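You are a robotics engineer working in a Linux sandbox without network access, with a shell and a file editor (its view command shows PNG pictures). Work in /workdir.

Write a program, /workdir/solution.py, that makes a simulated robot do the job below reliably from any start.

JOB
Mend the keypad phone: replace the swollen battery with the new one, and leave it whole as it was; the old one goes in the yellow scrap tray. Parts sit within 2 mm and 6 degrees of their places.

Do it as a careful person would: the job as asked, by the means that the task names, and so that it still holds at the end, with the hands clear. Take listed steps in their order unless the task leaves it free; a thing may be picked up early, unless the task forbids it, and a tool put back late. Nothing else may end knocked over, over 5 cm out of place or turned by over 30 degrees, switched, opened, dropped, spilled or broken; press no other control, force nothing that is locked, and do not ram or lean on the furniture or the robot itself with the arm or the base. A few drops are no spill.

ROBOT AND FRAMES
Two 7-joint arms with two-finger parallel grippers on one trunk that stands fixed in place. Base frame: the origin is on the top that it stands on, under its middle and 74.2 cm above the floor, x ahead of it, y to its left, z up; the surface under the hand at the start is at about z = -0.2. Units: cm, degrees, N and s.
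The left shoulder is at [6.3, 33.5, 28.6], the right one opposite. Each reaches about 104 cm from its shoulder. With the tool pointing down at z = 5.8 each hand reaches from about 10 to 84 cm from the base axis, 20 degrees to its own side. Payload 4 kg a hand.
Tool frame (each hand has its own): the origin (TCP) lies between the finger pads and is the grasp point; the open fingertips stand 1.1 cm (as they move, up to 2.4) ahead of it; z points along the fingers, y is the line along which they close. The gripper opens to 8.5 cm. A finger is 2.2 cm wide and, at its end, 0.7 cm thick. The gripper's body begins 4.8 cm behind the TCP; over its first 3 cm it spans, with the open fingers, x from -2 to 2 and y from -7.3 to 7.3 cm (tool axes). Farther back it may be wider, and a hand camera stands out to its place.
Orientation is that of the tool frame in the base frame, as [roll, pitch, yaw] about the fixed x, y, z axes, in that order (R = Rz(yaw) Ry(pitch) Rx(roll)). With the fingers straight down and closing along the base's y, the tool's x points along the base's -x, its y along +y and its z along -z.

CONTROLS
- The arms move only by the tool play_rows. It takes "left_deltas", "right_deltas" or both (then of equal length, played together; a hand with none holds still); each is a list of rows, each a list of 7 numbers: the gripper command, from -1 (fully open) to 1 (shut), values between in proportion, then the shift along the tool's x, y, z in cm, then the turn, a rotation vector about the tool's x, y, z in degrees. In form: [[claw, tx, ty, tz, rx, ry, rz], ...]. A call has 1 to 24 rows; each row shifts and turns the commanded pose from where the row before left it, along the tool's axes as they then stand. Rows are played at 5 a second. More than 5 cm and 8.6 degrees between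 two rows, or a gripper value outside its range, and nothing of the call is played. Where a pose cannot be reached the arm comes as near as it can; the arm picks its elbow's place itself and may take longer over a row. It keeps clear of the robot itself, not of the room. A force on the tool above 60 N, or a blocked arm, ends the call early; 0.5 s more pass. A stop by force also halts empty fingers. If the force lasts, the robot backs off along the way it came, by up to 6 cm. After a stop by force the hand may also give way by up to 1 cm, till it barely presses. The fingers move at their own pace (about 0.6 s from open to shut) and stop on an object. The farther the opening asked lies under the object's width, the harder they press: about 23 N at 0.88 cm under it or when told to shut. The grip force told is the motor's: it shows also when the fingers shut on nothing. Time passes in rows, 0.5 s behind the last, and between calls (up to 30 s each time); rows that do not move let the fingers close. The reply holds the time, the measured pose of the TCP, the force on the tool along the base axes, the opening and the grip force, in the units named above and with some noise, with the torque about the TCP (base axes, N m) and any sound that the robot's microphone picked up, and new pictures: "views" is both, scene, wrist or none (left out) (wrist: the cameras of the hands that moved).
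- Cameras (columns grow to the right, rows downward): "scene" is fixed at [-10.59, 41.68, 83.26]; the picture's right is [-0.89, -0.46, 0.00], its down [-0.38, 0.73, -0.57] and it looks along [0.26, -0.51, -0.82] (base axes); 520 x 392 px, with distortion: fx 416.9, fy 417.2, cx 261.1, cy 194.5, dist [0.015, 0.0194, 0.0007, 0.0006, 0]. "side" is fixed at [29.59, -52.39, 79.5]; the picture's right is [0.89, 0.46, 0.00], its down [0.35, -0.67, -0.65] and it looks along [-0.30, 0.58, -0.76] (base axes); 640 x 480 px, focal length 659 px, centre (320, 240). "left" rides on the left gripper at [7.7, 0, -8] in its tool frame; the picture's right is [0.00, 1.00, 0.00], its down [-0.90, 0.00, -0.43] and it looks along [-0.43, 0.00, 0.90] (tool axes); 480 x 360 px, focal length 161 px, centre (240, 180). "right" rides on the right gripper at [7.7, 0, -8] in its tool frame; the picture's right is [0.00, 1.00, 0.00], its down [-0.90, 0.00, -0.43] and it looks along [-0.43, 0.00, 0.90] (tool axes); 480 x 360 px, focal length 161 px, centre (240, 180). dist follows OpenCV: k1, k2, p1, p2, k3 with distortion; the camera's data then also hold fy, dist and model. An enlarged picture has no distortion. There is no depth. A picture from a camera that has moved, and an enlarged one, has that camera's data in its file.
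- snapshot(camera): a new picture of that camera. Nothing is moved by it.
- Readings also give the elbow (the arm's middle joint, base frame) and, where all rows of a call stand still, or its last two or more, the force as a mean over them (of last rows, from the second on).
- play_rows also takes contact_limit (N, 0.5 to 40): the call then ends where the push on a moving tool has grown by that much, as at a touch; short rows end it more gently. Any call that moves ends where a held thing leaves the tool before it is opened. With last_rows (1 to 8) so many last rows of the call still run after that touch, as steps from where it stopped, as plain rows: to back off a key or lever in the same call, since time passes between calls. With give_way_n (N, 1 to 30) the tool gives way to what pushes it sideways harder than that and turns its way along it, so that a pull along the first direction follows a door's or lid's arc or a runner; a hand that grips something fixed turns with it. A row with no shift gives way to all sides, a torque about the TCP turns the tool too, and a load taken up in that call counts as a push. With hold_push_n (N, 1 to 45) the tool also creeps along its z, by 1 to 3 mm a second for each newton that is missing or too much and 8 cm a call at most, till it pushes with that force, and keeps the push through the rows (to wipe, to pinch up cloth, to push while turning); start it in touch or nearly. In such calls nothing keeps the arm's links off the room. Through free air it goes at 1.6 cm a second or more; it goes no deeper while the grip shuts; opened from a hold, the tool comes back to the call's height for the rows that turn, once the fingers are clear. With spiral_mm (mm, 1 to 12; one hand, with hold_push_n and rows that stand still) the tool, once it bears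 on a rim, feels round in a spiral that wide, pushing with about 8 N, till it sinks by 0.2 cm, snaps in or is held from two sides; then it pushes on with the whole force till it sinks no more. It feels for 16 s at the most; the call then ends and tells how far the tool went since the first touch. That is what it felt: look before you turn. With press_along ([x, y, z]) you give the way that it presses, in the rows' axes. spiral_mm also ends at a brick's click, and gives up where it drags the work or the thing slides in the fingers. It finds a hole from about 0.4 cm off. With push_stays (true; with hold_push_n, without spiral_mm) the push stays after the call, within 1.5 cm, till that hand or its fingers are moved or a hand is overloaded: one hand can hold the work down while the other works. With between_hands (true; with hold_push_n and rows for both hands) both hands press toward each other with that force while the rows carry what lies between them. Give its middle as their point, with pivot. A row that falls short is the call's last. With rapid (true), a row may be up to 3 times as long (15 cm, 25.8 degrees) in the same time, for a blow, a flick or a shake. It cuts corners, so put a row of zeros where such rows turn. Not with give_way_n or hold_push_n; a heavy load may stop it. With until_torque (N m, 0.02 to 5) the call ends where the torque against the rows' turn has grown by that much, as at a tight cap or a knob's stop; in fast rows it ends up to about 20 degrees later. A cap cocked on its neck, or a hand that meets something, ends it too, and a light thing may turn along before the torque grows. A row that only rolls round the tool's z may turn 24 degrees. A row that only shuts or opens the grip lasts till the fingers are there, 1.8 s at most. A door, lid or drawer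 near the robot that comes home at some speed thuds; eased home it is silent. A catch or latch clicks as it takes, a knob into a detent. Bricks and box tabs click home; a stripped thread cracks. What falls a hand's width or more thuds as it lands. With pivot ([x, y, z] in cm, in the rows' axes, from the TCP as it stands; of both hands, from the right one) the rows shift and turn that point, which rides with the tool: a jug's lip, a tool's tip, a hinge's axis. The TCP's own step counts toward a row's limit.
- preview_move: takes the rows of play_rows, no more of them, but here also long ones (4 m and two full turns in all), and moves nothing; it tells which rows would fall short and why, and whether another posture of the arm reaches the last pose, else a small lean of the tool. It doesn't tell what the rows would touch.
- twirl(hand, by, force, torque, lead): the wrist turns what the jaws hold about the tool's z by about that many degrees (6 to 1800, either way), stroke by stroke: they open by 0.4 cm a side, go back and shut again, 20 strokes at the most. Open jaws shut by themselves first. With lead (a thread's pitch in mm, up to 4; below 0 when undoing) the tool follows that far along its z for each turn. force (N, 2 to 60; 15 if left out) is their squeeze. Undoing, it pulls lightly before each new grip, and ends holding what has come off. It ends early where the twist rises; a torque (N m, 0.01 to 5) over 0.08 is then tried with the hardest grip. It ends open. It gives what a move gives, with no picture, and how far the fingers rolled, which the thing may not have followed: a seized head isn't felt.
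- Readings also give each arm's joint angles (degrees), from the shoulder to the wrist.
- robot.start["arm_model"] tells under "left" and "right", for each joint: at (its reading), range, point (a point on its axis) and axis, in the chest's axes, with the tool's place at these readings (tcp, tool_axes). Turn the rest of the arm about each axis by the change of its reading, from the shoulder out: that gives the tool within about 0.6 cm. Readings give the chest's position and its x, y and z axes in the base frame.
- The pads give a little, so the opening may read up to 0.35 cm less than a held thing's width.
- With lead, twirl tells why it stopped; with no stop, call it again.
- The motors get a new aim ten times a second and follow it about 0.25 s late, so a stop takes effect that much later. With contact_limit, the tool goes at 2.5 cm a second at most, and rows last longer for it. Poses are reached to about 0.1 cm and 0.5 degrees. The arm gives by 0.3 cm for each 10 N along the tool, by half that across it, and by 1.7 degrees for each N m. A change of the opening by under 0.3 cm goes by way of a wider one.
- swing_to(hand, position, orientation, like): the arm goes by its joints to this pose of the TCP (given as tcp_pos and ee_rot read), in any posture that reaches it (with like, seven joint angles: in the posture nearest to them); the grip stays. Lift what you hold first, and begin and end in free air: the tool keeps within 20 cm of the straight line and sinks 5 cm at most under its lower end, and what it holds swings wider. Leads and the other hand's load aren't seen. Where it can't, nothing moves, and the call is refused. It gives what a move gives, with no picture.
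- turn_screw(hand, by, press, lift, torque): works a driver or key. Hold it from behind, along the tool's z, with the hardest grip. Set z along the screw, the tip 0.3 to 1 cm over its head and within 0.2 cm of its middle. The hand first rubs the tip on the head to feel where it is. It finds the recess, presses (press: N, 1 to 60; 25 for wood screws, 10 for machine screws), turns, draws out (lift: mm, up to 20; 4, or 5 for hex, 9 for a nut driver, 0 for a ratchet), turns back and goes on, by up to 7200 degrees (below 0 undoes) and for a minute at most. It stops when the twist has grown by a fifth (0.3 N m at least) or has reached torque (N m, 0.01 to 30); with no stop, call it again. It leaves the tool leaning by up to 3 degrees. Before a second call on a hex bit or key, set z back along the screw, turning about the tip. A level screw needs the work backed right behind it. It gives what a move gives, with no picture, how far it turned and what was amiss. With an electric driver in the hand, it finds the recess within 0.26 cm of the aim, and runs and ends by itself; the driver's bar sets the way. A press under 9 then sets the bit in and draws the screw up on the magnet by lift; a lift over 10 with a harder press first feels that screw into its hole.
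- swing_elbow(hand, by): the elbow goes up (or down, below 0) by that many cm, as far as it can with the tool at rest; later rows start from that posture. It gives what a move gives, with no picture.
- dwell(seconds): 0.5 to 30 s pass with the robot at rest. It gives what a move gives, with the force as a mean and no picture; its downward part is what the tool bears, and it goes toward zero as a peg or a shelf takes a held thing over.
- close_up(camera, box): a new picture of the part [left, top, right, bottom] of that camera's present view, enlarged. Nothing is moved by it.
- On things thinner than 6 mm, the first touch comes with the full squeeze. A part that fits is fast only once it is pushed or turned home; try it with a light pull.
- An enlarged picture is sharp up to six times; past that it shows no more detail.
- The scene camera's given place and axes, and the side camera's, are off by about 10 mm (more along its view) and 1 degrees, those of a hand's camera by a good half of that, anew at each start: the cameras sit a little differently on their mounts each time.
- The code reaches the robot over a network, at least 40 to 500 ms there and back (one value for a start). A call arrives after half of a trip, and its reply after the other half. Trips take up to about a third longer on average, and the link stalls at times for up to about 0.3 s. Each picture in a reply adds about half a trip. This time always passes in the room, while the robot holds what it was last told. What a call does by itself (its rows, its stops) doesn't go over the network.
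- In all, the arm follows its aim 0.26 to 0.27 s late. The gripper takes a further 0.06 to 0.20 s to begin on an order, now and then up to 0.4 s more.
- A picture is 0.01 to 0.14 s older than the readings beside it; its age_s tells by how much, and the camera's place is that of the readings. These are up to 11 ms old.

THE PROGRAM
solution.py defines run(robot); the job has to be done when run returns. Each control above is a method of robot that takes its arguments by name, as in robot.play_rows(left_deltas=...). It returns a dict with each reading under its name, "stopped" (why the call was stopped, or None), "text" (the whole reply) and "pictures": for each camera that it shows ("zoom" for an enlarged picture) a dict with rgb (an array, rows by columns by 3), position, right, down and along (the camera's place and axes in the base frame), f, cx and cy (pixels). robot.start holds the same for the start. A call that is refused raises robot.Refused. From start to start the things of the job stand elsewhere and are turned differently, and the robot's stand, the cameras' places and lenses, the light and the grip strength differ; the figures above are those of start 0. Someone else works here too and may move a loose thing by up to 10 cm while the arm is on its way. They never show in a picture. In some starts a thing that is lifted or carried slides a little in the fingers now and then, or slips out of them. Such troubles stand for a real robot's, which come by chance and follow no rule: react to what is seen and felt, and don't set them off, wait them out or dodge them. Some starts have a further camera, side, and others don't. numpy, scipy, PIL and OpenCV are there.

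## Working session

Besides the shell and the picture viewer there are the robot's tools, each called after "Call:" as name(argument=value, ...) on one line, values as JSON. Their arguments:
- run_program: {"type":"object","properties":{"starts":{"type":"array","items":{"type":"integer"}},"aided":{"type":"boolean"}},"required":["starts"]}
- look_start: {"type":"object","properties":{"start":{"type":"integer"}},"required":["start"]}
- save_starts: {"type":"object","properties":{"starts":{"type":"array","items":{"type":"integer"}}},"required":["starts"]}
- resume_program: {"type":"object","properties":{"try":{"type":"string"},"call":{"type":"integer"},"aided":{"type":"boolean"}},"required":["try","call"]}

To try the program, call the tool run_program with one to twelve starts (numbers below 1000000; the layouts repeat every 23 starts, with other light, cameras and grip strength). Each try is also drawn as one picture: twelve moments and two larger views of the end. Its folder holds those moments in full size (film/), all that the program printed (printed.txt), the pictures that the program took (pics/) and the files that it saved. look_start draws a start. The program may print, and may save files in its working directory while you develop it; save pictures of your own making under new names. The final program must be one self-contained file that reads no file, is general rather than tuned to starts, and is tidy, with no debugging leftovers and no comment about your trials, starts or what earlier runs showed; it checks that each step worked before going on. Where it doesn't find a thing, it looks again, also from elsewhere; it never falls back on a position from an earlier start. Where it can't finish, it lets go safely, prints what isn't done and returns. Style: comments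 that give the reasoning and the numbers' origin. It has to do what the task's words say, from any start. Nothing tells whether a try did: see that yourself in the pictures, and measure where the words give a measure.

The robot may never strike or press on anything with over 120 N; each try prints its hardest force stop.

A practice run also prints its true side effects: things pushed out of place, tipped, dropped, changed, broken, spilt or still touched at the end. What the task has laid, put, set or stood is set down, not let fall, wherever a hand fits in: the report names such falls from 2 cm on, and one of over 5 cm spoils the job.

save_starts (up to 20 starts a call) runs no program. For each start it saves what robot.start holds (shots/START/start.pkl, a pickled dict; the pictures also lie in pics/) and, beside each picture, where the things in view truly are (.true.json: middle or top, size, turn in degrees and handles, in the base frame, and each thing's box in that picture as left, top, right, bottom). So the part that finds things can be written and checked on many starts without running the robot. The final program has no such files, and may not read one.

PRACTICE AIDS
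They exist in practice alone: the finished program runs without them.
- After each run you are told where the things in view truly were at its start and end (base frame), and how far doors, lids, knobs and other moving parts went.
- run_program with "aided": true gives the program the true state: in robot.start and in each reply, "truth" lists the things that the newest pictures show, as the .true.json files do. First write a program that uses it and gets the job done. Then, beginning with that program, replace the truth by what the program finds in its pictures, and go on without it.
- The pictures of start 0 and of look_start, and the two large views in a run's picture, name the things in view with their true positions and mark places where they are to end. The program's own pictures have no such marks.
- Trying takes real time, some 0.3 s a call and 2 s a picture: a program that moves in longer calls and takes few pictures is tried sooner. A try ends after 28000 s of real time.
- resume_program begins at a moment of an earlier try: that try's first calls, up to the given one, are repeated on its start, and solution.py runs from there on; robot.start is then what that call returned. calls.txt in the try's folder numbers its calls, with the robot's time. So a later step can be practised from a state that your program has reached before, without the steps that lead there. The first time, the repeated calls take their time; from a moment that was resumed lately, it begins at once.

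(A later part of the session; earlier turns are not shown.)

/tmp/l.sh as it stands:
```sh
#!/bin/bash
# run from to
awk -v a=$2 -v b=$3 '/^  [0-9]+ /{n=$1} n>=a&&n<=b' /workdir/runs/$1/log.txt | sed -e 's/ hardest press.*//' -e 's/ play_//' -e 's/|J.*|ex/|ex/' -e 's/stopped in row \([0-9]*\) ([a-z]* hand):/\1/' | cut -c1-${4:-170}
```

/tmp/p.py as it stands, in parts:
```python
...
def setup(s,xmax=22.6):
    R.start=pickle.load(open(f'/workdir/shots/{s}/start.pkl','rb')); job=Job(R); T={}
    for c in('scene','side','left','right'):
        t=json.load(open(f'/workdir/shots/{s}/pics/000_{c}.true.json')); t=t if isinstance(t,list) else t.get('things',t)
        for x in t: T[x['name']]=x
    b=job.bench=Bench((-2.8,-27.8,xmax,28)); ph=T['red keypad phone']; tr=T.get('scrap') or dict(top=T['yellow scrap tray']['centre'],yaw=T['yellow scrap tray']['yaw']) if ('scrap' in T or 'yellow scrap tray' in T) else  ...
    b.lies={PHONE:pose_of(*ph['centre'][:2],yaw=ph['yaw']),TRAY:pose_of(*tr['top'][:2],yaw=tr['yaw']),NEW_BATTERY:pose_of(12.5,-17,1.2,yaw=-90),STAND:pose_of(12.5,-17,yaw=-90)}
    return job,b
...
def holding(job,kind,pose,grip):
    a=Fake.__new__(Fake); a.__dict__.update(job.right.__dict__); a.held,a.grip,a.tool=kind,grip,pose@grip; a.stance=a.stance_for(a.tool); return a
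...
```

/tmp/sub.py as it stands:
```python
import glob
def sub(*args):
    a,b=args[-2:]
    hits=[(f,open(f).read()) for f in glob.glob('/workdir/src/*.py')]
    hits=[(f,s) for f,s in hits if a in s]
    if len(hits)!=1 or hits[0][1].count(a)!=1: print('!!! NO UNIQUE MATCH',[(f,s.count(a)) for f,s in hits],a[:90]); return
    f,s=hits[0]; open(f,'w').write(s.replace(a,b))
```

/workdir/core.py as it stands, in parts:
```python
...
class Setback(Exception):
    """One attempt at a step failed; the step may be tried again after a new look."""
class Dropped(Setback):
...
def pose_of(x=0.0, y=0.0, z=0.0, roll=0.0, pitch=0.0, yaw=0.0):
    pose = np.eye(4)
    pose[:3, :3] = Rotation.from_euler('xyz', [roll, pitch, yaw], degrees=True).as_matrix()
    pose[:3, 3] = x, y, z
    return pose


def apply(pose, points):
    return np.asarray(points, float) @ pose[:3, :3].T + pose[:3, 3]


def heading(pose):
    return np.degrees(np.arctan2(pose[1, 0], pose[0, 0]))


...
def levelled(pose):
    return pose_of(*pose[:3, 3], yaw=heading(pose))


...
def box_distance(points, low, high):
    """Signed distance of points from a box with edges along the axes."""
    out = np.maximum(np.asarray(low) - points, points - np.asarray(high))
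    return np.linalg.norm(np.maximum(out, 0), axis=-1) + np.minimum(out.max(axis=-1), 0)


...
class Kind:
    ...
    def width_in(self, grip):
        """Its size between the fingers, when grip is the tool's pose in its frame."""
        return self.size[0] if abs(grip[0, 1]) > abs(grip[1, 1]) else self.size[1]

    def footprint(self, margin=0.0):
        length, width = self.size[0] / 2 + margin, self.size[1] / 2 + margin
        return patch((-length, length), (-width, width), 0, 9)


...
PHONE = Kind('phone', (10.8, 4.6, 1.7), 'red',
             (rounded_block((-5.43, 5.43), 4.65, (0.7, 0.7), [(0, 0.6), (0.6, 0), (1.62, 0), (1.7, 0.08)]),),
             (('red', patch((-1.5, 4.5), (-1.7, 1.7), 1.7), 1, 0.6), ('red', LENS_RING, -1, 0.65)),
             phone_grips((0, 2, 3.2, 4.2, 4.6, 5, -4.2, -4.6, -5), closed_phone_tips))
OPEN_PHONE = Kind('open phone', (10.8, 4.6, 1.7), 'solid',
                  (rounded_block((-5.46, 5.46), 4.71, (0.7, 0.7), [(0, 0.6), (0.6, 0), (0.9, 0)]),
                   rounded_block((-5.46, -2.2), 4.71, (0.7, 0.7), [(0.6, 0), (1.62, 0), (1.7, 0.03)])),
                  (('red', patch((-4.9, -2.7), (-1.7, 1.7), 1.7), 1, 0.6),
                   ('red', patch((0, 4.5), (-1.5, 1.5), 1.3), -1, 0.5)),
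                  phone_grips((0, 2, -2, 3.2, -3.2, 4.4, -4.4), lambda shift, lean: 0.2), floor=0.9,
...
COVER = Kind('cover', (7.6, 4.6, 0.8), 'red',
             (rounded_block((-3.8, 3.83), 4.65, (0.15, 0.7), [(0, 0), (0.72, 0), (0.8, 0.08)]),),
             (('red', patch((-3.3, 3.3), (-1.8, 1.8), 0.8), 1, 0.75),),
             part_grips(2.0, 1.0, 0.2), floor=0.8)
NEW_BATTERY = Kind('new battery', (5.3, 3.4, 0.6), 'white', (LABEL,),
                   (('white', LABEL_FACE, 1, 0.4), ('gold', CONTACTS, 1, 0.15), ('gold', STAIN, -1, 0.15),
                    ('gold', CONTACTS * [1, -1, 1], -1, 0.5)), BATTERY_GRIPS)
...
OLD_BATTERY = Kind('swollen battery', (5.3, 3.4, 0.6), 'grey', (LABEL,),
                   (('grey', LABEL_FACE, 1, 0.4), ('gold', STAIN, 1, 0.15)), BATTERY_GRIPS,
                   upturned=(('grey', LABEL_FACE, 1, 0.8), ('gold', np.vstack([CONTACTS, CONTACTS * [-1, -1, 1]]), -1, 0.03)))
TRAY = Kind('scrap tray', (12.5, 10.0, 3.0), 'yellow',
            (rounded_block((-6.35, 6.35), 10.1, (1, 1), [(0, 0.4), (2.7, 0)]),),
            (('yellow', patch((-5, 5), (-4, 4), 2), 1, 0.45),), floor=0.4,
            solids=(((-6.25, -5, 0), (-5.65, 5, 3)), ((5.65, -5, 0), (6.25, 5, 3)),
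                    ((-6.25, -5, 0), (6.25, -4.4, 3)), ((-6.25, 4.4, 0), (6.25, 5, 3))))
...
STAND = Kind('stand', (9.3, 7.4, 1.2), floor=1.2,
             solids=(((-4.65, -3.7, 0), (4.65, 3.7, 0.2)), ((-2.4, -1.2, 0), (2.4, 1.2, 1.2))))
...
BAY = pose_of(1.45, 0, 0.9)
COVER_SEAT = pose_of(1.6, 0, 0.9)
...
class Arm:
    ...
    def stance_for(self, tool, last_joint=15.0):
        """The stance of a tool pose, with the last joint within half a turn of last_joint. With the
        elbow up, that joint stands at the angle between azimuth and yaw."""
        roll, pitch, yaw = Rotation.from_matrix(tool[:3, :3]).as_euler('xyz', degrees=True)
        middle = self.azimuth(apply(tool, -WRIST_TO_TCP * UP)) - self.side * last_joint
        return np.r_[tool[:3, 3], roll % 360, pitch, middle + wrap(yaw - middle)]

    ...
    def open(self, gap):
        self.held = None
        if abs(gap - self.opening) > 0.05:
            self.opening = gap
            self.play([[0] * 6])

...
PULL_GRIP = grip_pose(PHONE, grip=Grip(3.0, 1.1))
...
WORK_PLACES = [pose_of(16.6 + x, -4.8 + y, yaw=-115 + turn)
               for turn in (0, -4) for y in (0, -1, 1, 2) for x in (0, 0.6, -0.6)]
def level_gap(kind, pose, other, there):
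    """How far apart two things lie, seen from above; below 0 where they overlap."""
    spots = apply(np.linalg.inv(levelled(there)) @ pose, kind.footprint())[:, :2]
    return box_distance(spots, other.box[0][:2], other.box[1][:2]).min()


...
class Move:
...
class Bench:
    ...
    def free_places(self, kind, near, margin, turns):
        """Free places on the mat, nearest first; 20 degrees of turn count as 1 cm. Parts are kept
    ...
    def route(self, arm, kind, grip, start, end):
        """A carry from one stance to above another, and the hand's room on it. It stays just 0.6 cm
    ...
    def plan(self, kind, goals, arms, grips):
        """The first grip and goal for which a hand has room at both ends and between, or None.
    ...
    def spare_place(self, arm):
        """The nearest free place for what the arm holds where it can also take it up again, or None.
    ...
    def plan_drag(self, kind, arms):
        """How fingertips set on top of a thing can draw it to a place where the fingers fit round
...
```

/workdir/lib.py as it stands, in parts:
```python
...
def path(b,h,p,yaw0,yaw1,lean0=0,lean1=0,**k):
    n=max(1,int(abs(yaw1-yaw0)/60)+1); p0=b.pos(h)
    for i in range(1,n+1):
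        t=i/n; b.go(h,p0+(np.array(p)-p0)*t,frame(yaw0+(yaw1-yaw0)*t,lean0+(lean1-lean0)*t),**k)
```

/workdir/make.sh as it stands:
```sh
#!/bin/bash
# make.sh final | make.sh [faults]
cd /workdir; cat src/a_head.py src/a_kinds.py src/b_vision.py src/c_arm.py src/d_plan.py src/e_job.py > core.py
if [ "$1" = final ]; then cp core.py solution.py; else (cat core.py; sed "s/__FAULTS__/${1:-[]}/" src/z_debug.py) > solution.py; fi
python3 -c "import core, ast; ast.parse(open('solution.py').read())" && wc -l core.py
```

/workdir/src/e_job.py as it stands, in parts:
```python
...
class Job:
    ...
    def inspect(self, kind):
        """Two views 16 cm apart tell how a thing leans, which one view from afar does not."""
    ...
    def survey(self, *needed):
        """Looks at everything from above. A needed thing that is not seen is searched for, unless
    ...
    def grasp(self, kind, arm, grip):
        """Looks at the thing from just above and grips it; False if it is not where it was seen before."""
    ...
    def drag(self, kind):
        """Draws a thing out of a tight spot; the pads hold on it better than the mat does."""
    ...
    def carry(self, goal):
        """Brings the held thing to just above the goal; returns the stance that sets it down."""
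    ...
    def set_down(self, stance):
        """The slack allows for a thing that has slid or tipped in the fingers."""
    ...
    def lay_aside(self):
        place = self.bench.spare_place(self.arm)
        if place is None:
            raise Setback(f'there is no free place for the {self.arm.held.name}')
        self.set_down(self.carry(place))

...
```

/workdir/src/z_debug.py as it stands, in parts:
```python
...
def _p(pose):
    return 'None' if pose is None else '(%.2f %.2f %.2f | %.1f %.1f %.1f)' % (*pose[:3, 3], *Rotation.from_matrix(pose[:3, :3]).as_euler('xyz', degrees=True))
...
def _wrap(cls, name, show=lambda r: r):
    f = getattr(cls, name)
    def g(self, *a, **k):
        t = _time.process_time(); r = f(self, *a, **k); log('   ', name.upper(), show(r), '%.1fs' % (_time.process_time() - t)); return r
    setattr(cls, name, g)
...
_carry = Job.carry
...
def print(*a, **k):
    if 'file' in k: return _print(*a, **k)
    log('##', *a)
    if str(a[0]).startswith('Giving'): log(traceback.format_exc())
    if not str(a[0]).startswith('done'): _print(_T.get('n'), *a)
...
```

Call:
run_program(starts=[105,89,101,119,120,121,122,123,124,125,126,127], aided=true)

```text
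start 105: the program ran to its end; ended at 475 s after 253 calls; force stops 0; side effects: none; picture: runs/046_start105/film.png
truly, at the start (base frame, cm): red keypad phone middle [13.5, -1.7, 0.9], turned -113.0 degrees; new battery middle [12.5, -17.0, 1.5], turned -90.0 degrees; battery cover middle [12.9, -3.2, 1.3], turned -113.0 degrees; scrap top [9.2, 14.7, 0.4], turned -67.0 degrees; leaflet middle [33.7, -0.5, 13.1], turned -92.0 degrees; enamel mug middle [37.0, -31.0, 3.8], turned -125.0 degrees; yellow scrap tray middle [9.2, 14.7, 1.5], turned -67.0 degrees
truly, at the end (base frame, cm): red keypad phone middle [16.6, -4.8, 0.9], turned -115.0 degrees; new battery middle [12.5, -17.0, 1.5], turned -90.0 degrees; battery cover middle [18.0, 6.0, 0.4], turned 155.0 degrees; swollen battery middle [13.8, 1.7, 0.3], turned -123.0 degrees; scrap top [9.2, 14.7, 0.4], turned -67.0 degrees; enamel mug middle [37.0, -31.0, 3.8], turned -125.0 degrees; bench supply middle [12.9, -51.5, 6.6], turned -90.0 degrees; sticky notes middle [35.0, 48.0, 0.3], turned -73.0 degrees; yellow scrap tray middle [9.2, 14.7, 1.5], turned -67.0 degrees; leaflet middle [33.7, -0.5, 13.1], turned -92.0 degrees; back shell middle [4.2, 57.5, 1.4], turned -90.0 degrees; red plug middle [-5.5, -47.0, 0.3], turned 0.0 degrees
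120 the swollen battery slipped out of the fingers
138 no hand has room to move the swollen battery
152 no hand has room to move the swollen battery
166 no hand has room to move the swollen battery
180 no hand has room to move the swollen battery
194 no hand has room to move the swollen battery
208 no hand has room to move the swollen battery
222 no hand has room to move the swollen battery
237 no hand has room to move the swollen battery
251 no hand has room to move the swollen battery
251 Giving up (GiveUp('10 attempts failed')). Not done: put the swollen battery in the tray; put the new battery in; put the cover on; put the phone back; clear the hands away
cpu 139 looks 133 elbow 28

start 89: the program ran to its end; ended at 415 s after 221 calls; force stops 0; side effects: none; picture: runs/046_start89/film.png
truly, at the start (base frame, cm): red keypad phone middle [15.2, 4.5, 0.9], turned -72.0 degrees; new battery middle [12.5, -17.0, 1.5], turned -90.0 degrees; battery cover middle [15.7, 3.0, 1.3], turned -72.0 degrees; scrap top [8.5, 19.1, 0.4], turned -93.0 degrees; leaflet middle [34.2, 8.2, 13.1], turned -89.0 degrees; enamel mug middle [37.0, -31.0, 3.8], turned -125.0 degrees; sticky notes middle [35.0, 48.0, 0.3], turned -73.0 degrees; yellow scrap tray middle [8.5, 19.1, 1.5], turned -93.0 degrees
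truly, at the end (base frame, cm): red keypad phone middle [15.3, 4.6, 0.9], turned -72.0 degrees; new battery middle [15.7, 3.1, 1.2], turned -72.0 degrees; battery cover middle [15.8, 3.0, 1.3], turned -72.0 degrees; swollen battery middle [8.5, 19.3, 0.7], turned -144.0 degrees; scrap top [8.5, 19.1, 0.4], turned -93.0 degrees; enamel mug middle [37.0, -31.0, 3.8], turned -125.0 degrees; bench supply middle [12.9, -51.5, 6.6], turned -90.0 degrees; sticky notes middle [35.0, 48.0, 0.3], turned -73.0 degrees; leaflet middle [34.2, 8.2, 13.1], turned -89.0 degrees; yellow scrap tray middle [8.5, 19.1, 1.5], turned -93.0 degrees; back shell middle [4.2, 57.5, 1.4], turned -90.0 degrees; red plug middle [-5.5, -47.0, 0.3], turned 0.0 degrees
cpu 36 looks 66 elbow 28

start 101: the program ran to its end; ended at 528 s after 264 calls; force stops 0; side effects: none; picture: runs/046_start101/film.png
truly, at the start (base frame, cm): red keypad phone middle [13.0, -3.4, 0.9], turned -127.0 degrees; new battery middle [12.5, -17.0, 1.5], turned -90.0 degrees; battery cover middle [12.0, -4.7, 1.3], turned -127.0 degrees; scrap top [8.6, 13.8, 0.4], turned -86.0 degrees; enamel mug middle [37.0, -31.0, 3.8], turned -125.0 degrees; leaflet middle [32.8, -0.7, 13.1], turned -91.0 degrees; bench supply middle [12.9, -51.5, 6.6], turned -90.0 degrees; yellow scrap tray middle [8.6, 13.8, 1.5], turned -86.0 degrees
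truly, at the end (base frame, cm): red keypad phone middle [13.1, -3.4, 0.9], turned -128.0 degrees; new battery middle [12.2, -4.6, 1.2], turned -128.0 degrees; battery cover middle [12.1, -4.6, 1.3], turned -128.0 degrees; swollen battery middle [8.7, 14.0, 0.7], turned -144.0 degrees; scrap top [8.6, 13.8, 0.4], turned -86.0 degrees; enamel mug middle [37.0, -31.0, 3.8], turned -125.0 degrees; bench supply middle [12.9, -51.5, 6.6], turned -90.0 degrees; sticky notes middle [35.0, 48.0, 0.3], turned -73.0 degrees; yellow scrap tray middle [8.6, 13.8, 1.5], turned -86.0 degrees; leaflet middle [32.8, -0.7, 13.1], turned -91.0 degrees; back shell middle [4.2, 57.5, 1.4], turned -90.0 degrees; red plug middle [-5.5, -47.0, 0.3], turned 0.0 degrees
151 the new battery slipped out of the fingers
cpu 47 looks 80 elbow 28

start 119: the program ran to its end; ended at 478 s after 221 calls; force stops 0; side effects: none; picture: runs/046_start119/film.png
truly, at the start (base frame, cm): red keypad phone middle [16.2, 1.6, 0.9], turned -69.0 degrees; new battery middle [12.5, -17.0, 1.5], turned -90.0 degrees; battery cover middle [16.8, 0.1, 1.3], turned -69.0 degrees; scrap top [4.8, 13.8, 0.4], turned -93.0 degrees; leaflet middle [34.6, 7.4, 13.1], turned -89.0 degrees; enamel mug middle [37.0, -31.0, 3.8], turned -125.0 degrees; yellow scrap tray middle [4.8, 13.8, 1.5], turned -93.0 degrees
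truly, at the end (base frame, cm): red keypad phone middle [16.4, 1.6, 0.9], turned -70.0 degrees; new battery middle [16.9, 0.2, 1.2], turned -70.0 degrees; battery cover middle [17.0, 0.1, 1.3], turned -70.0 degrees; swollen battery middle [4.9, 13.9, 0.7], turned -145.0 degrees; scrap top [4.8, 13.8, 0.4], turned -93.0 degrees; enamel mug middle [37.0, -31.0, 3.8], turned -125.0 degrees; bench supply middle [12.9, -51.5, 6.6], turned -90.0 degrees; sticky notes middle [35.0, 48.0, 0.3], turned -73.0 degrees; leaflet middle [34.6, 7.4, 13.1], turned -89.0 degrees; yellow scrap tray middle [4.8, 13.8, 1.5], turned -93.0 degrees; back shell middle [4.2, 57.5, 1.4], turned -90.0 degrees; red plug middle [-5.5, -47.0, 0.3], turned 0.0 degrees
cpu 38 looks 66 elbow 28

start 120: the program ran to its end; ended at 470 s after 236 calls; force stops 0; side effects: none; picture: runs/046_start120/film.png
truly, at the start (base frame, cm): red keypad phone middle [9.9, -0.4, 0.9], turned -93.0 degrees; new battery middle [12.5, -17.0, 1.5], turned -90.0 degrees; battery cover middle [9.8, -2.0, 1.3], turned -93.0 degrees; scrap top [4.8, 14.5, 0.4], turned -104.0 degrees; leaflet middle [34.8, 2.5, 13.1], turned -89.0 degrees; enamel mug middle [37.0, -31.0, 3.8], turned -125.0 degrees
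truly, at the end (base frame, cm): red keypad phone middle [10.0, -0.3, 0.9], turned -93.0 degrees; new battery middle [9.9, -1.7, 1.2], turned -93.0 degrees; battery cover middle [9.9, -1.9, 1.3], turned -93.0 degrees; swollen battery middle [5.0, 14.5, 0.7], turned -145.0 degrees; scrap top [4.8, 14.5, 0.4], turned -104.0 degrees; enamel mug middle [37.0, -31.0, 3.8], turned -125.0 degrees; bench supply middle [12.9, -51.5, 6.6], turned -90.0 degrees; sticky notes middle [35.0, 48.0, 0.3], turned -73.0 degrees; leaflet middle [34.8, 2.5, 13.1], turned -89.0 degrees; yellow scrap tray middle [4.8, 14.5, 1.5], turned -104.0 degrees; back shell middle [4.2, 57.5, 1.4], turned -90.0 degrees; red plug middle [-5.5, -47.0, 0.3], turned 0.0 degrees
150 the new battery slipped out of the fingers
cpu 54 looks 72 elbow 28

start 121: the program ran to its end; ended at 504 s after 228 calls; force stops 0; side effects: none; picture: runs/046_start121/film.png
truly, at the start (base frame, cm): red keypad phone middle [14.0, 6.6, 0.9], turned -105.0 degrees; new battery middle [12.5, -17.0, 1.5], turned -90.0 degrees; battery cover middle [13.6, 5.1, 1.3], turned -105.0 degrees; scrap top [3.5, 15.5, 0.4], turned -91.0 degrees; leaflet middle [32.6, 1.3, 13.1], turned -90.0 degrees; sticky notes middle [35.0, 48.0, 0.3], turned -73.0 degrees; yellow scrap tray middle [3.5, 15.5, 1.5], turned -91.0 degrees; enamel mug middle [37.0, -31.0, 3.8], turned -125.0 degrees
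truly, at the end (base frame, cm): red keypad phone middle [13.7, 6.8, 0.9], turned -105.0 degrees; new battery middle [13.4, 5.3, 1.2], turned -105.0 degrees; battery cover middle [13.3, 5.2, 1.3], turned -105.0 degrees; swollen battery middle [3.4, 15.7, 0.7], turned -146.0 degrees; scrap top [3.5, 15.5, 0.4], turned -91.0 degrees; enamel mug middle [37.0, -31.0, 3.8], turned -125.0 degrees; bench supply middle [12.9, -51.5, 6.6], turned -90.0 degrees; sticky notes middle [35.0, 48.0, 0.3], turned -73.0 degrees; leaflet middle [32.6, 1.3, 13.1], turned -90.0 degrees; yellow scrap tray middle [3.5, 15.5, 1.5], turned -91.0 degrees; back shell middle [4.2, 57.5, 1.4], turned -90.0 degrees; red plug middle [-5.5, -47.0, 0.3], turned 0.0 degrees
cpu 37 looks 66 elbow 28

start 122: the program ran to its end; ended at 447 s after 224 calls; force stops 0; side effects: none; picture: runs/046_start122/film.png
truly, at the start (base frame, cm): red keypad phone middle [10.9, -0.5, 0.9], turned -81.0 degrees; new battery middle [12.5, -17.0, 1.5], turned -90.0 degrees; battery cover middle [11.1, -2.1, 1.3], turned -81.0 degrees; scrap top [2.7, 14.1, 0.4], turned -81.0 degrees; leaflet middle [33.8, 2.7, 13.1], turned -93.0 degrees; enamel mug middle [37.0, -31.0, 3.8], turned -125.0 degrees; bench supply middle [13.0, -51.5, 6.6], turned -90.0 degrees
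truly, at the end (base frame, cm): red keypad phone middle [11.0, -0.4, 0.9], turned -81.0 degrees; new battery middle [11.3, -1.9, 1.2], turned -80.0 degrees; battery cover middle [11.3, -2.0, 1.3], turned -80.0 degrees; swollen battery middle [2.8, 14.2, 0.7], turned -144.0 degrees; scrap top [2.7, 14.1, 0.4], turned -81.0 degrees; enamel mug middle [37.0, -31.0, 3.8], turned -125.0 degrees; bench supply middle [13.0, -51.5, 6.6], turned -90.0 degrees; sticky notes middle [35.0, 48.0, 0.3], turned -73.0 degrees; leaflet middle [33.8, 2.7, 13.1], turned -93.0 degrees; back shell middle [4.2, 57.5, 1.4], turned -90.0 degrees; yellow scrap tray middle [2.7, 14.1, 1.5], turned -81.0 degrees; red plug middle [-5.5, -47.0, 0.3], turned 0.0 degrees
cpu 40 looks 66 elbow 28

start 123: the program ran to its end; ended at 406 s after 229 calls; force stops 0; side effects: none; picture: runs/046_start123/film.png
truly, at the start (base frame, cm): red keypad phone middle [11.8, -4.9, 0.9], turned -97.0 degrees; new battery middle [12.5, -17.0, 1.5], turned -90.0 degrees; battery cover middle [11.6, -6.5, 1.3], turned -97.0 degrees; scrap top [9.2, 18.5, 0.4], turned -116.0 degrees; leaflet middle [33.2, 3.6, 13.1], turned -89.0 degrees; enamel mug middle [37.0, -31.0, 3.8], turned -125.0 degrees; yellow scrap tray middle [9.2, 18.5, 1.5], turned -116.0 degrees; bench supply middle [12.9, -51.5, 6.6], turned -90.0 degrees
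truly, at the end (base frame, cm): red keypad phone middle [11.9, -4.7, 0.9], turned -98.0 degrees; new battery middle [11.7, -6.2, 1.2], turned -98.0 degrees; battery cover middle [11.7, -6.3, 1.3], turned -97.0 degrees; swollen battery middle [9.1, 18.5, 0.7], turned -144.0 degrees; scrap top [9.2, 18.5, 0.4], turned -116.0 degrees; enamel mug middle [37.0, -31.0, 3.8], turned -125.0 degrees; bench supply middle [12.9, -51.5, 6.6], turned -90.0 degrees; sticky notes middle [35.0, 48.0, 0.3], turned -73.0 degrees; yellow scrap tray middle [9.2, 18.5, 1.5], turned -116.0 degrees; leaflet middle [33.2, 3.6, 13.1], turned -89.0 degrees; back shell middle [4.2, 57.5, 1.4], turned -90.0 degrees; red plug middle [-5.5, -47.0, 0.3], turned 0.0 degrees
cpu 37 looks 66 elbow 28

start 124: the program ran to its end; ended at 421 s after 233 calls; force stops 0; side effects: none; picture: runs/046_start124/film.png
truly, at the start (base frame, cm): red keypad phone middle [13.0, -3.4, 0.9], turned -127.0 degrees; new battery middle [12.5, -17.0, 1.5], turned -90.0 degrees; battery cover middle [12.0, -4.7, 1.3], turned -127.0 degrees; scrap top [8.6, 13.8, 0.4], turned -86.0 degrees; leaflet middle [32.7, -0.2, 13.1], turned -91.0 degrees; enamel mug middle [37.0, -31.0, 3.8], turned -125.0 degrees; yellow scrap tray middle [8.6, 13.8, 1.5], turned -86.0 degrees
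truly, at the end (base frame, cm): red keypad phone middle [12.9, -3.3, 0.9], turned -127.0 degrees; new battery middle [12.0, -4.5, 1.2], turned -127.0 degrees; battery cover middle [11.9, -4.6, 1.3], turned -127.0 degrees; swollen battery middle [8.6, 14.0, 0.7], turned -145.0 degrees; scrap top [8.6, 13.8, 0.4], turned -86.0 degrees; enamel mug middle [37.0, -31.0, 3.8], turned -125.0 degrees; bench supply middle [12.9, -51.5, 6.6], turned -90.0 degrees; sticky notes middle [35.0, 48.0, 0.3], turned -73.0 degrees; yellow scrap tray middle [8.6, 13.8, 1.5], turned -86.0 degrees; leaflet middle [32.7, -0.2, 13.1], turned -91.0 degrees; back shell middle [4.2, 57.5, 1.4], turned -90.0 degrees; red plug middle [-5.5, -47.0, 0.3], turned 0.0 degrees
cpu 43 looks 66 elbow 28

start 125: the program ran to its end; ended at 468 s after 286 calls; force stops 0; side effects: none; picture: runs/046_start125/film.png
truly, at the start (base frame, cm): red keypad phone middle [11.7, -2.5, 0.9], turned -61.0 degrees; new battery middle [12.5, -17.0, 1.5], turned -90.0 degrees; battery cover middle [12.4, -3.9, 1.3], turned -61.0 degrees; scrap top [10.5, 16.1, 0.4], turned -101.0 degrees; leaflet middle [33.2, 1.0, 13.1], turned -92.0 degrees; enamel mug middle [37.0, -31.0, 3.8], turned -125.0 degrees; yellow scrap tray middle [10.5, 16.1, 1.5], turned -101.0 degrees; bench supply middle [12.9, -51.5, 6.6], turned -90.0 degrees
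truly, at the end (base frame, cm): red keypad phone middle [11.8, -2.5, 0.9], turned -61.0 degrees; new battery middle [12.5, -3.7, 1.2], turned -62.0 degrees; battery cover middle [12.5, -3.9, 1.3], turned -61.0 degrees; swollen battery middle [10.5, 16.2, 0.7], turned -144.0 degrees; scrap top [10.5, 16.1, 0.4], turned -101.0 degrees; enamel mug middle [37.0, -31.0, 3.8], turned -125.0 degrees; bench supply middle [12.9, -51.5, 6.6], turned -90.0 degrees; sticky notes middle [35.0, 48.0, 0.3], turned -73.0 degrees; yellow scrap tray middle [10.5, 16.1, 1.5], turned -101.0 degrees; leaflet middle [33.2, 1.0, 13.1], turned -92.0 degrees; back shell middle [4.2, 57.5, 1.4], turned -90.0 degrees; red plug middle [-5.5, -47.0, 0.3], turned 0.0 degrees
156 the new battery slipped out of the fingers
171 the new battery did not lie flat
cpu 59 looks 93 elbow 28

start 126: the program ran to its end; ended at 427 s after 223 calls; force stops 0; side effects: none; picture: runs/046_start126/film.png
truly, at the start (base frame, cm): red keypad phone middle [14.9, -1.2, 0.9], turned -100.0 degrees; new battery middle [12.5, -17.0, 1.5], turned -90.0 degrees; battery cover middle [14.7, -2.8, 1.3], turned -100.0 degrees; scrap top [10.1, 14.7, 0.4], turned -100.0 degrees; leaflet middle [34.4, 0.8, 13.1], turned -89.0 degrees; enamel mug middle [37.0, -31.0, 3.8], turned -125.0 degrees; yellow scrap tray middle [10.1, 14.7, 1.5], turned -100.0 degrees; bench supply middle [12.9, -51.5, 6.6], turned -90.0 degrees
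truly, at the end (base frame, cm): red keypad phone middle [14.9, -1.0, 0.9], turned -100.0 degrees; new battery middle [14.6, -2.5, 1.2], turned -101.0 degrees; battery cover middle [14.7, -2.6, 1.3], turned -100.0 degrees; swollen battery middle [10.9, 11.5, 0.7], turned -164.0 degrees; scrap top [10.1, 14.7, 0.4], turned -100.0 degrees; enamel mug middle [37.0, -31.0, 3.8], turned -125.0 degrees; bench supply middle [12.9, -51.5, 6.6], turned -90.0 degrees; sticky notes middle [35.0, 48.0, 0.3], turned -73.0 degrees; yellow scrap tray middle [10.1, 14.7, 1.5], turned -100.0 degrees; leaflet middle [34.4, 0.8, 13.1], turned -89.0 degrees; back shell middle [4.2, 57.5, 1.4], turned -90.0 degrees; red plug middle [-5.5, -47.0, 0.3], turned 0.0 degrees
117 the swollen battery slipped out of the fingers
cpu 63 looks 70 elbow 28

start 127: the program ran to its end; ended at 559 s after 274 calls; force stops 0; side effects: none; picture: runs/046_start127/film.png
truly, at the start (base frame, cm): red keypad phone middle [11.1, -4.3, 0.9], turned -106.0 degrees; new battery middle [12.5, -17.0, 1.5], turned -90.0 degrees; battery cover middle [10.7, -5.8, 1.3], turned -106.0 degrees; scrap top [8.7, 14.6, 0.4], turned -91.0 degrees; leaflet middle [34.8, 0.2, 13.1], turned -90.0 degrees; enamel mug middle [37.0, -31.0, 3.8], turned -125.0 degrees; bench supply middle [12.9, -51.5, 6.6], turned -90.0 degrees
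truly, at the end (base frame, cm): red keypad phone middle [11.2, -4.3, 0.9], turned -106.0 degrees; new battery middle [10.9, -5.7, 1.2], turned -106.0 degrees; battery cover middle [10.8, -5.8, 1.3], turned -106.0 degrees; swollen battery middle [8.6, 14.6, 0.7], turned -145.0 degrees; scrap top [8.7, 14.6, 0.4], turned -91.0 degrees; enamel mug middle [37.0, -31.0, 3.8], turned -125.0 degrees; bench supply middle [12.9, -51.5, 6.6], turned -90.0 degrees; sticky notes middle [35.0, 48.0, 0.3], turned -73.0 degrees; yellow scrap tray middle [8.7, 14.6, 1.5], turned -91.0 degrees; leaflet middle [34.8, 0.2, 13.1], turned -90.0 degrees; back shell middle [4.2, 57.5, 1.4], turned -90.0 degrees; red plug middle [-5.5, -47.0, 0.3], turned 0.0 degrees
187 the fingers closed to 3.6 cm, not on the cover
cpu 47 looks 79 elbow 27
```

```bash
cd /workdir; /tmp/l.sh 046_start105 120 138 190 | grep -v FIT | grep -E 'SEE|PLAN|##|LOOK' | tail -22; python3 /tmp/show.py 046_start105 $(grep -A3 '^  13[0-8] LOOK' runs/046_start105/log.txt | grep -o 'LOOK #[0-9]* swollen' | tail -2 | grep -o '[0-9]*')
```

```text
  125 LOOK #42 new battery
    SEE new battery (12.38 -17.09 1.25 | 0.0 0.0 -89.9) TRUE (12.5 -17.0 1.2 | tilt 0 yaw -90.0) match 1.00 signs [0.99 0.96 0.   0.  ]
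  126 LOOK #43 open phone
    SEE open phone (16.44 -4.87 0.07 | 0.0 -0.0 -115.1) TRUE (16.6 -4.8 0.0 | tilt 0 yaw -115.0) match 1.00 signs [0.96 0.29]
  127 LOOK #44 cover
    SEE cover (17.93 5.93 -0.11 | 0.0 0.0 154.9) TRUE (18.0 6.0 0.0 | tilt 0 yaw 155.0) match 1.00 signs [1.]
  128 LOOK #45 swollen battery
    SEE swollen battery None TRUE (13.8 1.7 0.0 | tilt 0 yaw -123.0) 
  129 LOOK #46 None
  130 LOOK #47 swollen battery
    SEE swollen battery (13.69 1.53 0.14 | -0.0 0.0 -122.7) TRUE (13.8 1.7 0.0 | tilt 0 yaw -123.0) match 1.00 signs [0.98 0.62]
  132 LOOK #48 scrap tray
    SEE scrap tray (9.14 14.77 -0.13 | -0.0 0.0 -66.9) TRUE (9.2 14.7 0.0 | tilt 0 yaw -67.0) match 0.98 signs [0.97]
  133 LOOK #49 scrap tray
  134 LOOK #50 swollen battery
    SEE swollen battery (13.71 1.56 0.16 | -0.0 0.0 -122.7) TRUE (13.8 1.7 0.0 | tilt 0 yaw -123.0) match 1.00 signs [0.98 0.65]
    PLAN None 1.8s
  136 LOOK #51 swollen battery
  138 LOOK #52 swollen battery
    PLAN None 1.3s
    PLAN_DRAG None 4.6s
## no hand has room to move the swollen battery
```

View /tmp/m.png

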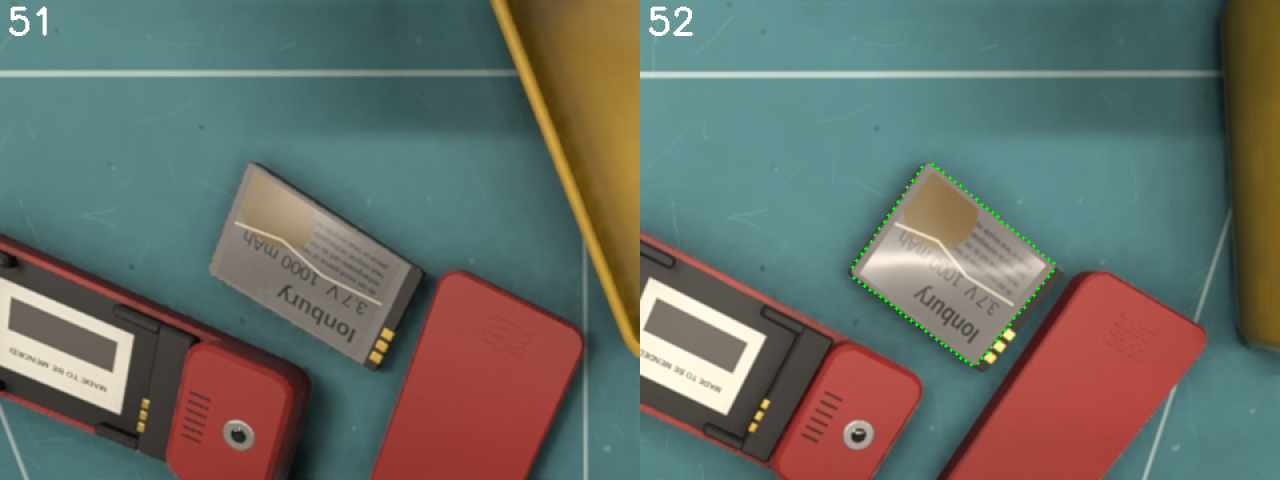

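```bash
cd /workdir; cat > /tmp/e15.py <<'EOF'
import sys; sys.path.insert(0,'/tmp')
from sub import sub
sub('''class Move:
    arm: Arm
''','''class Move:
    kind: Kind
    arm: Arm
''')
sub('return Move(arm, grip, goal)','return Move(kind, arm, grip, goal)')
sub('''                    return Move(arm, touch, goal)
        return None
''','''                    return Move(kind, arm, touch, goal)
        return None

    def plan_clearing(self, kind, arms):
        """How to take away the nearest neighbour that leaves no room for a finger beside a thing, or None."""
        pose, room = self.lies[kind], 3.0
        gaps = {other: level_gap(kind, pose, other, there) for other, there in self.lies.items()
                if other.grips and other is not kind}
        for other in sorted((other for other in gaps if gaps[other] < room - 0.5), key=gaps.get):
            places = (place for place in self.free_places(other, self.lies[other], 1.2, range(-60, 61, 30))
                      if level_gap(kind, pose, other, place) > room)
            if move := self.plan(other, list(itertools.islice(places, 0, 100, 5)), arms, other.grips):
                return move
        return None
''')
sub('''    def drag(self, kind):
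        """Draws a thing out of a tight spot; the pads hold on it better than the mat does."""
        move = self.bench.plan_drag(kind, [self.left, self.right])
        if move is None:
            raise Setback(f'no hand has room to move the {kind.name}')
        arm, pose = move.arm, self.bench.lies[kind]
''','''    def drag(self, move):
        """Draws a thing out of a tight spot; the pads hold on it better than the mat does."""
        arm, pose = move.arm, self.bench.lies[move.kind]
''')
sub('self.bench.lies[kind] = move.goal','self.bench.lies[move.kind] = move.goal')
sub('''        """Brings a thing that lies badly to a free place, by any grip that fits or else by dragging."""
        if kind.is_part:
            self.inspect(kind)
        arms = sorted([self.left, self.right], key=lambda arm: arm is not self.arm)
        move = self.bench.plan(kind, [levelled(self.bench.lies[kind])], arms, kind.grips)
        if move is None:
            self.drag(kind)
        elif self.grasp(kind, move.arm, move.grip):
            self.lay_aside()
        else:
            return
        self.survey(kind, self.phone)
''','''        """Brings a thing that lies badly to a free place, by any grip that fits or else by dragging.
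        Where it is too hemmed in for both, a neighbour has to go instead."""
        bench, arms = self.bench, sorted([self.left, self.right], key=lambda arm: arm is not self.arm)
        if kind.is_part:
            self.inspect(kind)
        if move := bench.plan(kind, [levelled(bench.lies[kind])], arms, kind.grips):
            if not self.grasp(move):
                return
            self.lay_aside()
        elif move := bench.plan_drag(kind, arms):
            self.drag(move)
        elif move := bench.plan_clearing(kind, arms):
            if move.kind is self.phone:
                self.note_home()
            if self.grasp(move):
                self.set_down(self.carry(move.goal))
        else:
            raise Setback(f'no hand has room to move the {kind.name}')
        self.survey(kind, self.phone)
''')
sub('''    def grasp(self, kind, arm, grip):
        """Looks at the thing from just above and grips it; False if it is not where it was seen before."""
''','''    def grasp(self, move):
        """Looks at the thing from just above and grips it; False if it is not where it was seen before."""
        kind, arm, grip = move.kind, move.arm, move.grip
''')
sub('elif self.grasp(kind, move.arm, move.grip):','elif self.grasp(move):')
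sub('self.grasp(PHONE, right, PULL_GRIP)','self.grasp(Move(PHONE, right, PULL_GRIP))')
sub('''    grip: np.ndarray
    goal: np.ndarray
''','''    grip: np.ndarray
    goal: np.ndarray = None
''')
sub('''            if self.home is None:
                self.home = levelled(lies[self.phone])
''','''            self.note_home()
''')
sub('''    def move_phone(self, goals):
''','''    def note_home(self):
        if self.home is None:
            self.home = levelled(self.bench.lies[self.phone])

    def move_phone(self, goals):
''')
sub("self.drag(kind); print('aimed'","self.drag(self.bench.plan_drag(kind, [self.left, self.right])); print('aimed'")
sub("_wrap(Bench, 'spare_place', _p);","_wrap(Bench, 'spare_place', _p); _wrap(Bench, 'plan_clearing', lambda m: m and (m.kind.name, m.arm.name, _p(m.grip), _p(m.goal)));")
EOF
python3 /tmp/e15.py; ./make.sh
cat > /tmp/p9.py <<'EOF'
import sys; sys.path.insert(0,'/tmp')
from p import *
import collections,functools
what=sys.argv[1]; rng=np.random.default_rng(int(sys.argv[2])); N=int(sys.argv[3]); cnt=collections.Counter()
@functools.cache
def coverplace(s):
    job,b=setup(s); b.lies[OPEN_PHONE]=WORK_PLACES[0]; del b.lies[PHONE]
    return b.spare_place(holding(job,COVER,WORK_PLACES[0]@COVER_SEAT,np.linalg.inv(COVER_SEAT)@PULL_GRIP))
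for i in range(N):
    s=int(rng.integers(23)); job,b=setup(s); arms=[job.right,job.left]
    b.lies[OPEN_PHONE]=WORK_PLACES[0]; del b.lies[PHONE]; job.phone=OPEN_PHONE; b.lies[COVER]=coverplace(s); b.bay_filled=what=='cover'
    kind={'old':OLD_BATTERY,'cover':COVER,'new':NEW_BATTERY}[what]
    a,z={'old':(WORK_PLACES[0]@BAY,b.lies[TRAY]),'new':(b.lies[STAND],WORK_PLACES[0]@BAY),'cover':(b.lies[COVER],WORK_PLACES[0]@COVER_SEAT)}[what]
    if what=='cover': del b.lies[NEW_BATTERY]
    for _ in range(2000):
        u=rng.uniform(); p=pose_of(*(a[:2,3]*(1-u)+z[:2,3]*u+rng.normal(size=2)*1.8),yaw=heading(a)+rng.normal()*20)
        g=b.gaps(kind,p)[1:]; 
        if what=='new': g=np.array([level_gap(kind,p,o,t) if o is not STAND else box_distance(apply(np.linalg.inv(t)@p,kind.footprint())[:,:2],(-2.4,-1.2),(2.4,1.2)).min() for o,t in b.lies.items() if o is not kind])
        if 0<g.min()<1.2: break
    if i==0 and what=='old': s=13; job,b=setup(s); b.lies[OPEN_PHONE]=WORK_PLACES[0]; del b.lies[PHONE]; b.bay_filled=False; b.lies[COVER]=pose_of(18,6,yaw=155); p=pose_of(13.8,1.7,yaw=-123); arms=[job.right,job.left]
    p[2,3]=0; b.lies[kind]=p; t0=time.time(); hist=[]
    for _ in range(3):
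        if b.plan(kind,[p],arms,kind.grips): hist.append('grip'); break
        if b.plan_drag(kind,arms): hist.append('drag'); break
        m=b.plan_clearing(kind,arms)
        if not m: hist.append('NONE'); break
        hist.append(m.kind.name+str(m.goal[:2,3])); b.lies[m.kind]=m.goal
    cnt[hist[-1] if len(hist)==1 else 'clear+'+hist[-1]]+=1
    if hist!=['grip'] and hist!=['drag']: print(what,s,p[:2,3],round(heading(p)),hist,'%.0fs'%(time.time()-t0),flush=True)
print(what,dict(cnt))
EOF
(python3 /tmp/p9.py old 1 50 > /tmp/o1.txt 2>&1 &  (python3 /tmp/p9.py new 1 30; python3 /tmp/p9.py cover 1 30) > /tmp/o2.txt 2>&1; wait); cat /tmp/o1.txt /tmp/o2.txt
```

```text
1574 core.py
old 13 [13.8  1.7] -123 ['cover[17.2 23.2]', 'grip'] 9s
old 3 [13.6  0.2] -103 ['open phone[ 3.7 -9.8]', 'grip'] 14s
old 3 [12.2 -2.7] -136 ['open phone[  2.7 -14.8]', 'grip'] 14s
old 20 [11.1  8.9] -109 ['cover[18.2 16.2]', 'grip'] 6s
old 4 [5.8 4.1] -131 ['NONE'] 4s
old 4 [12.3 -1.3] -72 ['open phone[  5.2 -11.8]', 'grip'] 9s
old 8 [13.   0.9] -129 ['cover[16.2 10.2]', 'grip'] 10s
old 20 [13.3  0.8] -118 ['cover[17.7  9.2]', 'grip'] 9s
old {'clear+grip': 7, 'grip': 41, 'NONE': 1, 'drag': 1}
new 22 [ 17.6 -13.4] -65 ['open phone[16.7 -3.8]', 'grip'] 5s
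new {'grip': 28, 'drag': 1, 'clear+grip': 1}
cover {'grip': 30}
```

Call:
run_program(starts=[105], aided=true)

```text
start 105: the program ran to its end; ended at 465 s after 225 calls; force stops 0; side effects: none; picture: runs/047_start105/film.png
truly, at the start (base frame, cm): red keypad phone middle [13.5, -1.7, 0.9], turned -113.0 degrees; new battery middle [12.5, -17.0, 1.5], turned -90.0 degrees; battery cover middle [12.9, -3.2, 1.3], turned -113.0 degrees; scrap top [9.2, 14.7, 0.4], turned -67.0 degrees; leaflet middle [33.7, -0.5, 13.1], turned -92.0 degrees; enamel mug middle [37.0, -31.0, 3.8], turned -125.0 degrees; yellow scrap tray middle [9.2, 14.7, 1.5], turned -67.0 degrees
truly, at the end (base frame, cm): red keypad phone middle [13.6, -1.7, 0.9], turned -114.0 degrees; new battery middle [13.0, -3.1, 1.2], turned -114.0 degrees; battery cover middle [12.9, -3.2, 1.3], turned -114.0 degrees; swollen battery middle [9.3, 14.8, 0.7], turned -146.0 degrees; scrap top [9.2, 14.7, 0.4], turned -67.0 degrees; enamel mug middle [37.0, -31.0, 3.8], turned -125.0 degrees; bench supply middle [12.9, -51.5, 6.6], turned -90.0 degrees; sticky notes middle [35.0, 48.0, 0.3], turned -73.0 degrees; yellow scrap tray middle [9.2, 14.7, 1.5], turned -67.0 degrees; leaflet middle [33.7, -0.5, 13.1], turned -92.0 degrees; back shell middle [4.2, 57.5, 1.4], turned -90.0 degrees; red plug middle [-5.5, -47.0, 0.3], turned 0.0 degrees
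cpu 44 looks 66 elbow 28
```

```bash
cd /workdir; /tmp/l.sh 046_start127 176 200 170 | grep -v -E 'FIT|LOOK|tray' | head -40
```

```text
  176 349s l 20.12 2.02 22.24 | 180.0 0.2 -179.8 |F 0.1 |g 4.33 0.1 |ex 10 
  177 355s l swing 28.0 34.98 26.97 | -180.0 0.2 -0.2 |F -0.1 |g 4.33 0.1 |ex 0 
  178 357s r 28.01 -35.01 26.98 | -179.9 0.1 0.2 |F -0.8 |g 8.48 0.2 |ex 0 
  179 363s r swing 16.93 -2.03 25.97 | 180.0 0.1 180.0 |F -0.3 |g 8.48 0.0 |ex 8 
  180 365s r 16.99 -2.02 25.98 | 180.0 0.1 179.9 |F -0.3 |g 5.68 0.2 |ex 8 
  181 367s r 18.53 6.46 8.22 | 179.6 -0.2 -114.5 |F -0.2 |g 5.68 0.1 |ex 17 
    SEE cover (18.40 6.36 -0.01 | -0.0 -0.0 -114.5) TRUE (18.3 6.4 0.0 | tilt 0 yaw -115.0) match 1.00 signs [1.]
  183 371s r 18.32 6.31 3.7 | -179.6 -0.1 -114.6 |F -0.1 |g 5.68 0.1 |ex 18 
  184 374s r 18.41 6.53 2.53 | 180.0 0.3 -114.6 |F 0.5 |g 5.68 0.1 |ex 19 
  185 375s r 18.34 6.34 2.48 | 180.0 0.3 -114.1 |F -0.2 |g 5.68 0.0 |ex 19 
  186 376s r 18.43 6.38 2.38 | 179.7 -0.2 -114.6 |F 0.1 |g 5.68 0.0 |ex 19 
  187 378s r 18.43 6.37 2.36 | 179.7 -0.2 -114.6 |F -0.4 |g 3.6 0.1 |ex 19 
## the fingers closed to 3.6 cm, not on the cover
  188 379s r 18.43 6.37 2.36 | 179.7 -0.2 -114.6 |F 0.6 |g 5.5 0.2 |ex 19 
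  189 381s r 18.54 6.4 8.44 | 179.7 -0.1 -114.7 |F 0.2 |g 5.5 0.0 |ex 18 
  190 384s r 16.89 -2.04 26.11 | -179.9 0.2 180.0 |F 0.2 |g 5.5 0.1 |ex 8 
    SEE open phone (16.50 -4.87 0.12 | 0.0 -0.0 -114.5) TRUE (16.5 -4.8 0.0 | tilt 0 yaw -115.0) match 1.00 signs [0.96 0.33]
    SEE cover None TRUE (20.1 13.0 0.0 | tilt 0 yaw -115.0) 
    SEE cover (20.26 13.05 -0.15 | -0.0 0.0 -114.4) TRUE (20.1 13.0 0.0 | tilt 0 yaw -115.0) match 0.99 signs [1.]
    SEE cover (20.25 13.04 -0.14 | 0.0 0.0 -114.4) TRUE (20.1 13.0 0.0 | tilt 0 yaw -115.0) match 0.98 signs [1.]
    PLAN None 0.1s
    PLAN None 0.1s
  197 394s r 20.0 19.81 13.85 | -179.5 0.1 180.0 |F -0.1 |g 5.5 0.1 |ex 15 
  199 397s r 20.15 3.92 14.03 | 179.6 0.0 -179.9 |F 0.4 |g 5.5 0.1 |ex 14 
    PLAN ('right', '(-0.00 -1.00 1.60 | -180.0 0.0 -90.0)', '(20.19 12.93 0.10 | 0.0 0.0 -114.5)') 0.2s
```

```bash
cd /workdir; cat >> src/z_debug.py <<'EOF'
_carry2 = Job.carry
def carry(self, goal):
    arm = self.arm; kind = arm.held; b = self.bench
    if _MINE.pop(('hem ' + kind.name, 0), None) is None: return _carry2(self, goal)
    a = b.lies[kind]; arms = [self.right, self.left]; rng = np.random.default_rng(); _T['hush'] = True
    for _ in range(3000):
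        u = rng.uniform(); p = pose_of(*(a[:2, 3] * (1 - u) + goal[:2, 3] * u + rng.normal(size=2) * 1.8), yaw=heading(a) + rng.normal() * 20)
        b.lies[kind] = p
        if 0.25 < b.gaps(kind, p)[1:].min() < 0.9 and b.route(arm, kind, arm.grip, arm.stance, arm.stance_for(p @ arm.grip))[1] > 0.3 and not b.plan(kind, [p], arms, kind.grips) and not b.plan_drag(kind, arms): break
    _carry(self, p)
    print('INJECT hem', kind.name, _p(arm.held_pose))
    arm.open(kind.width_in(arm.grip) + 0.9)
    raise Dropped(kind, arm.held_pose)
Job.carry = carry
EOF
./make.sh "[[('hem swollen battery',0,0,1)]]"
```

```text
1574 core.py
```

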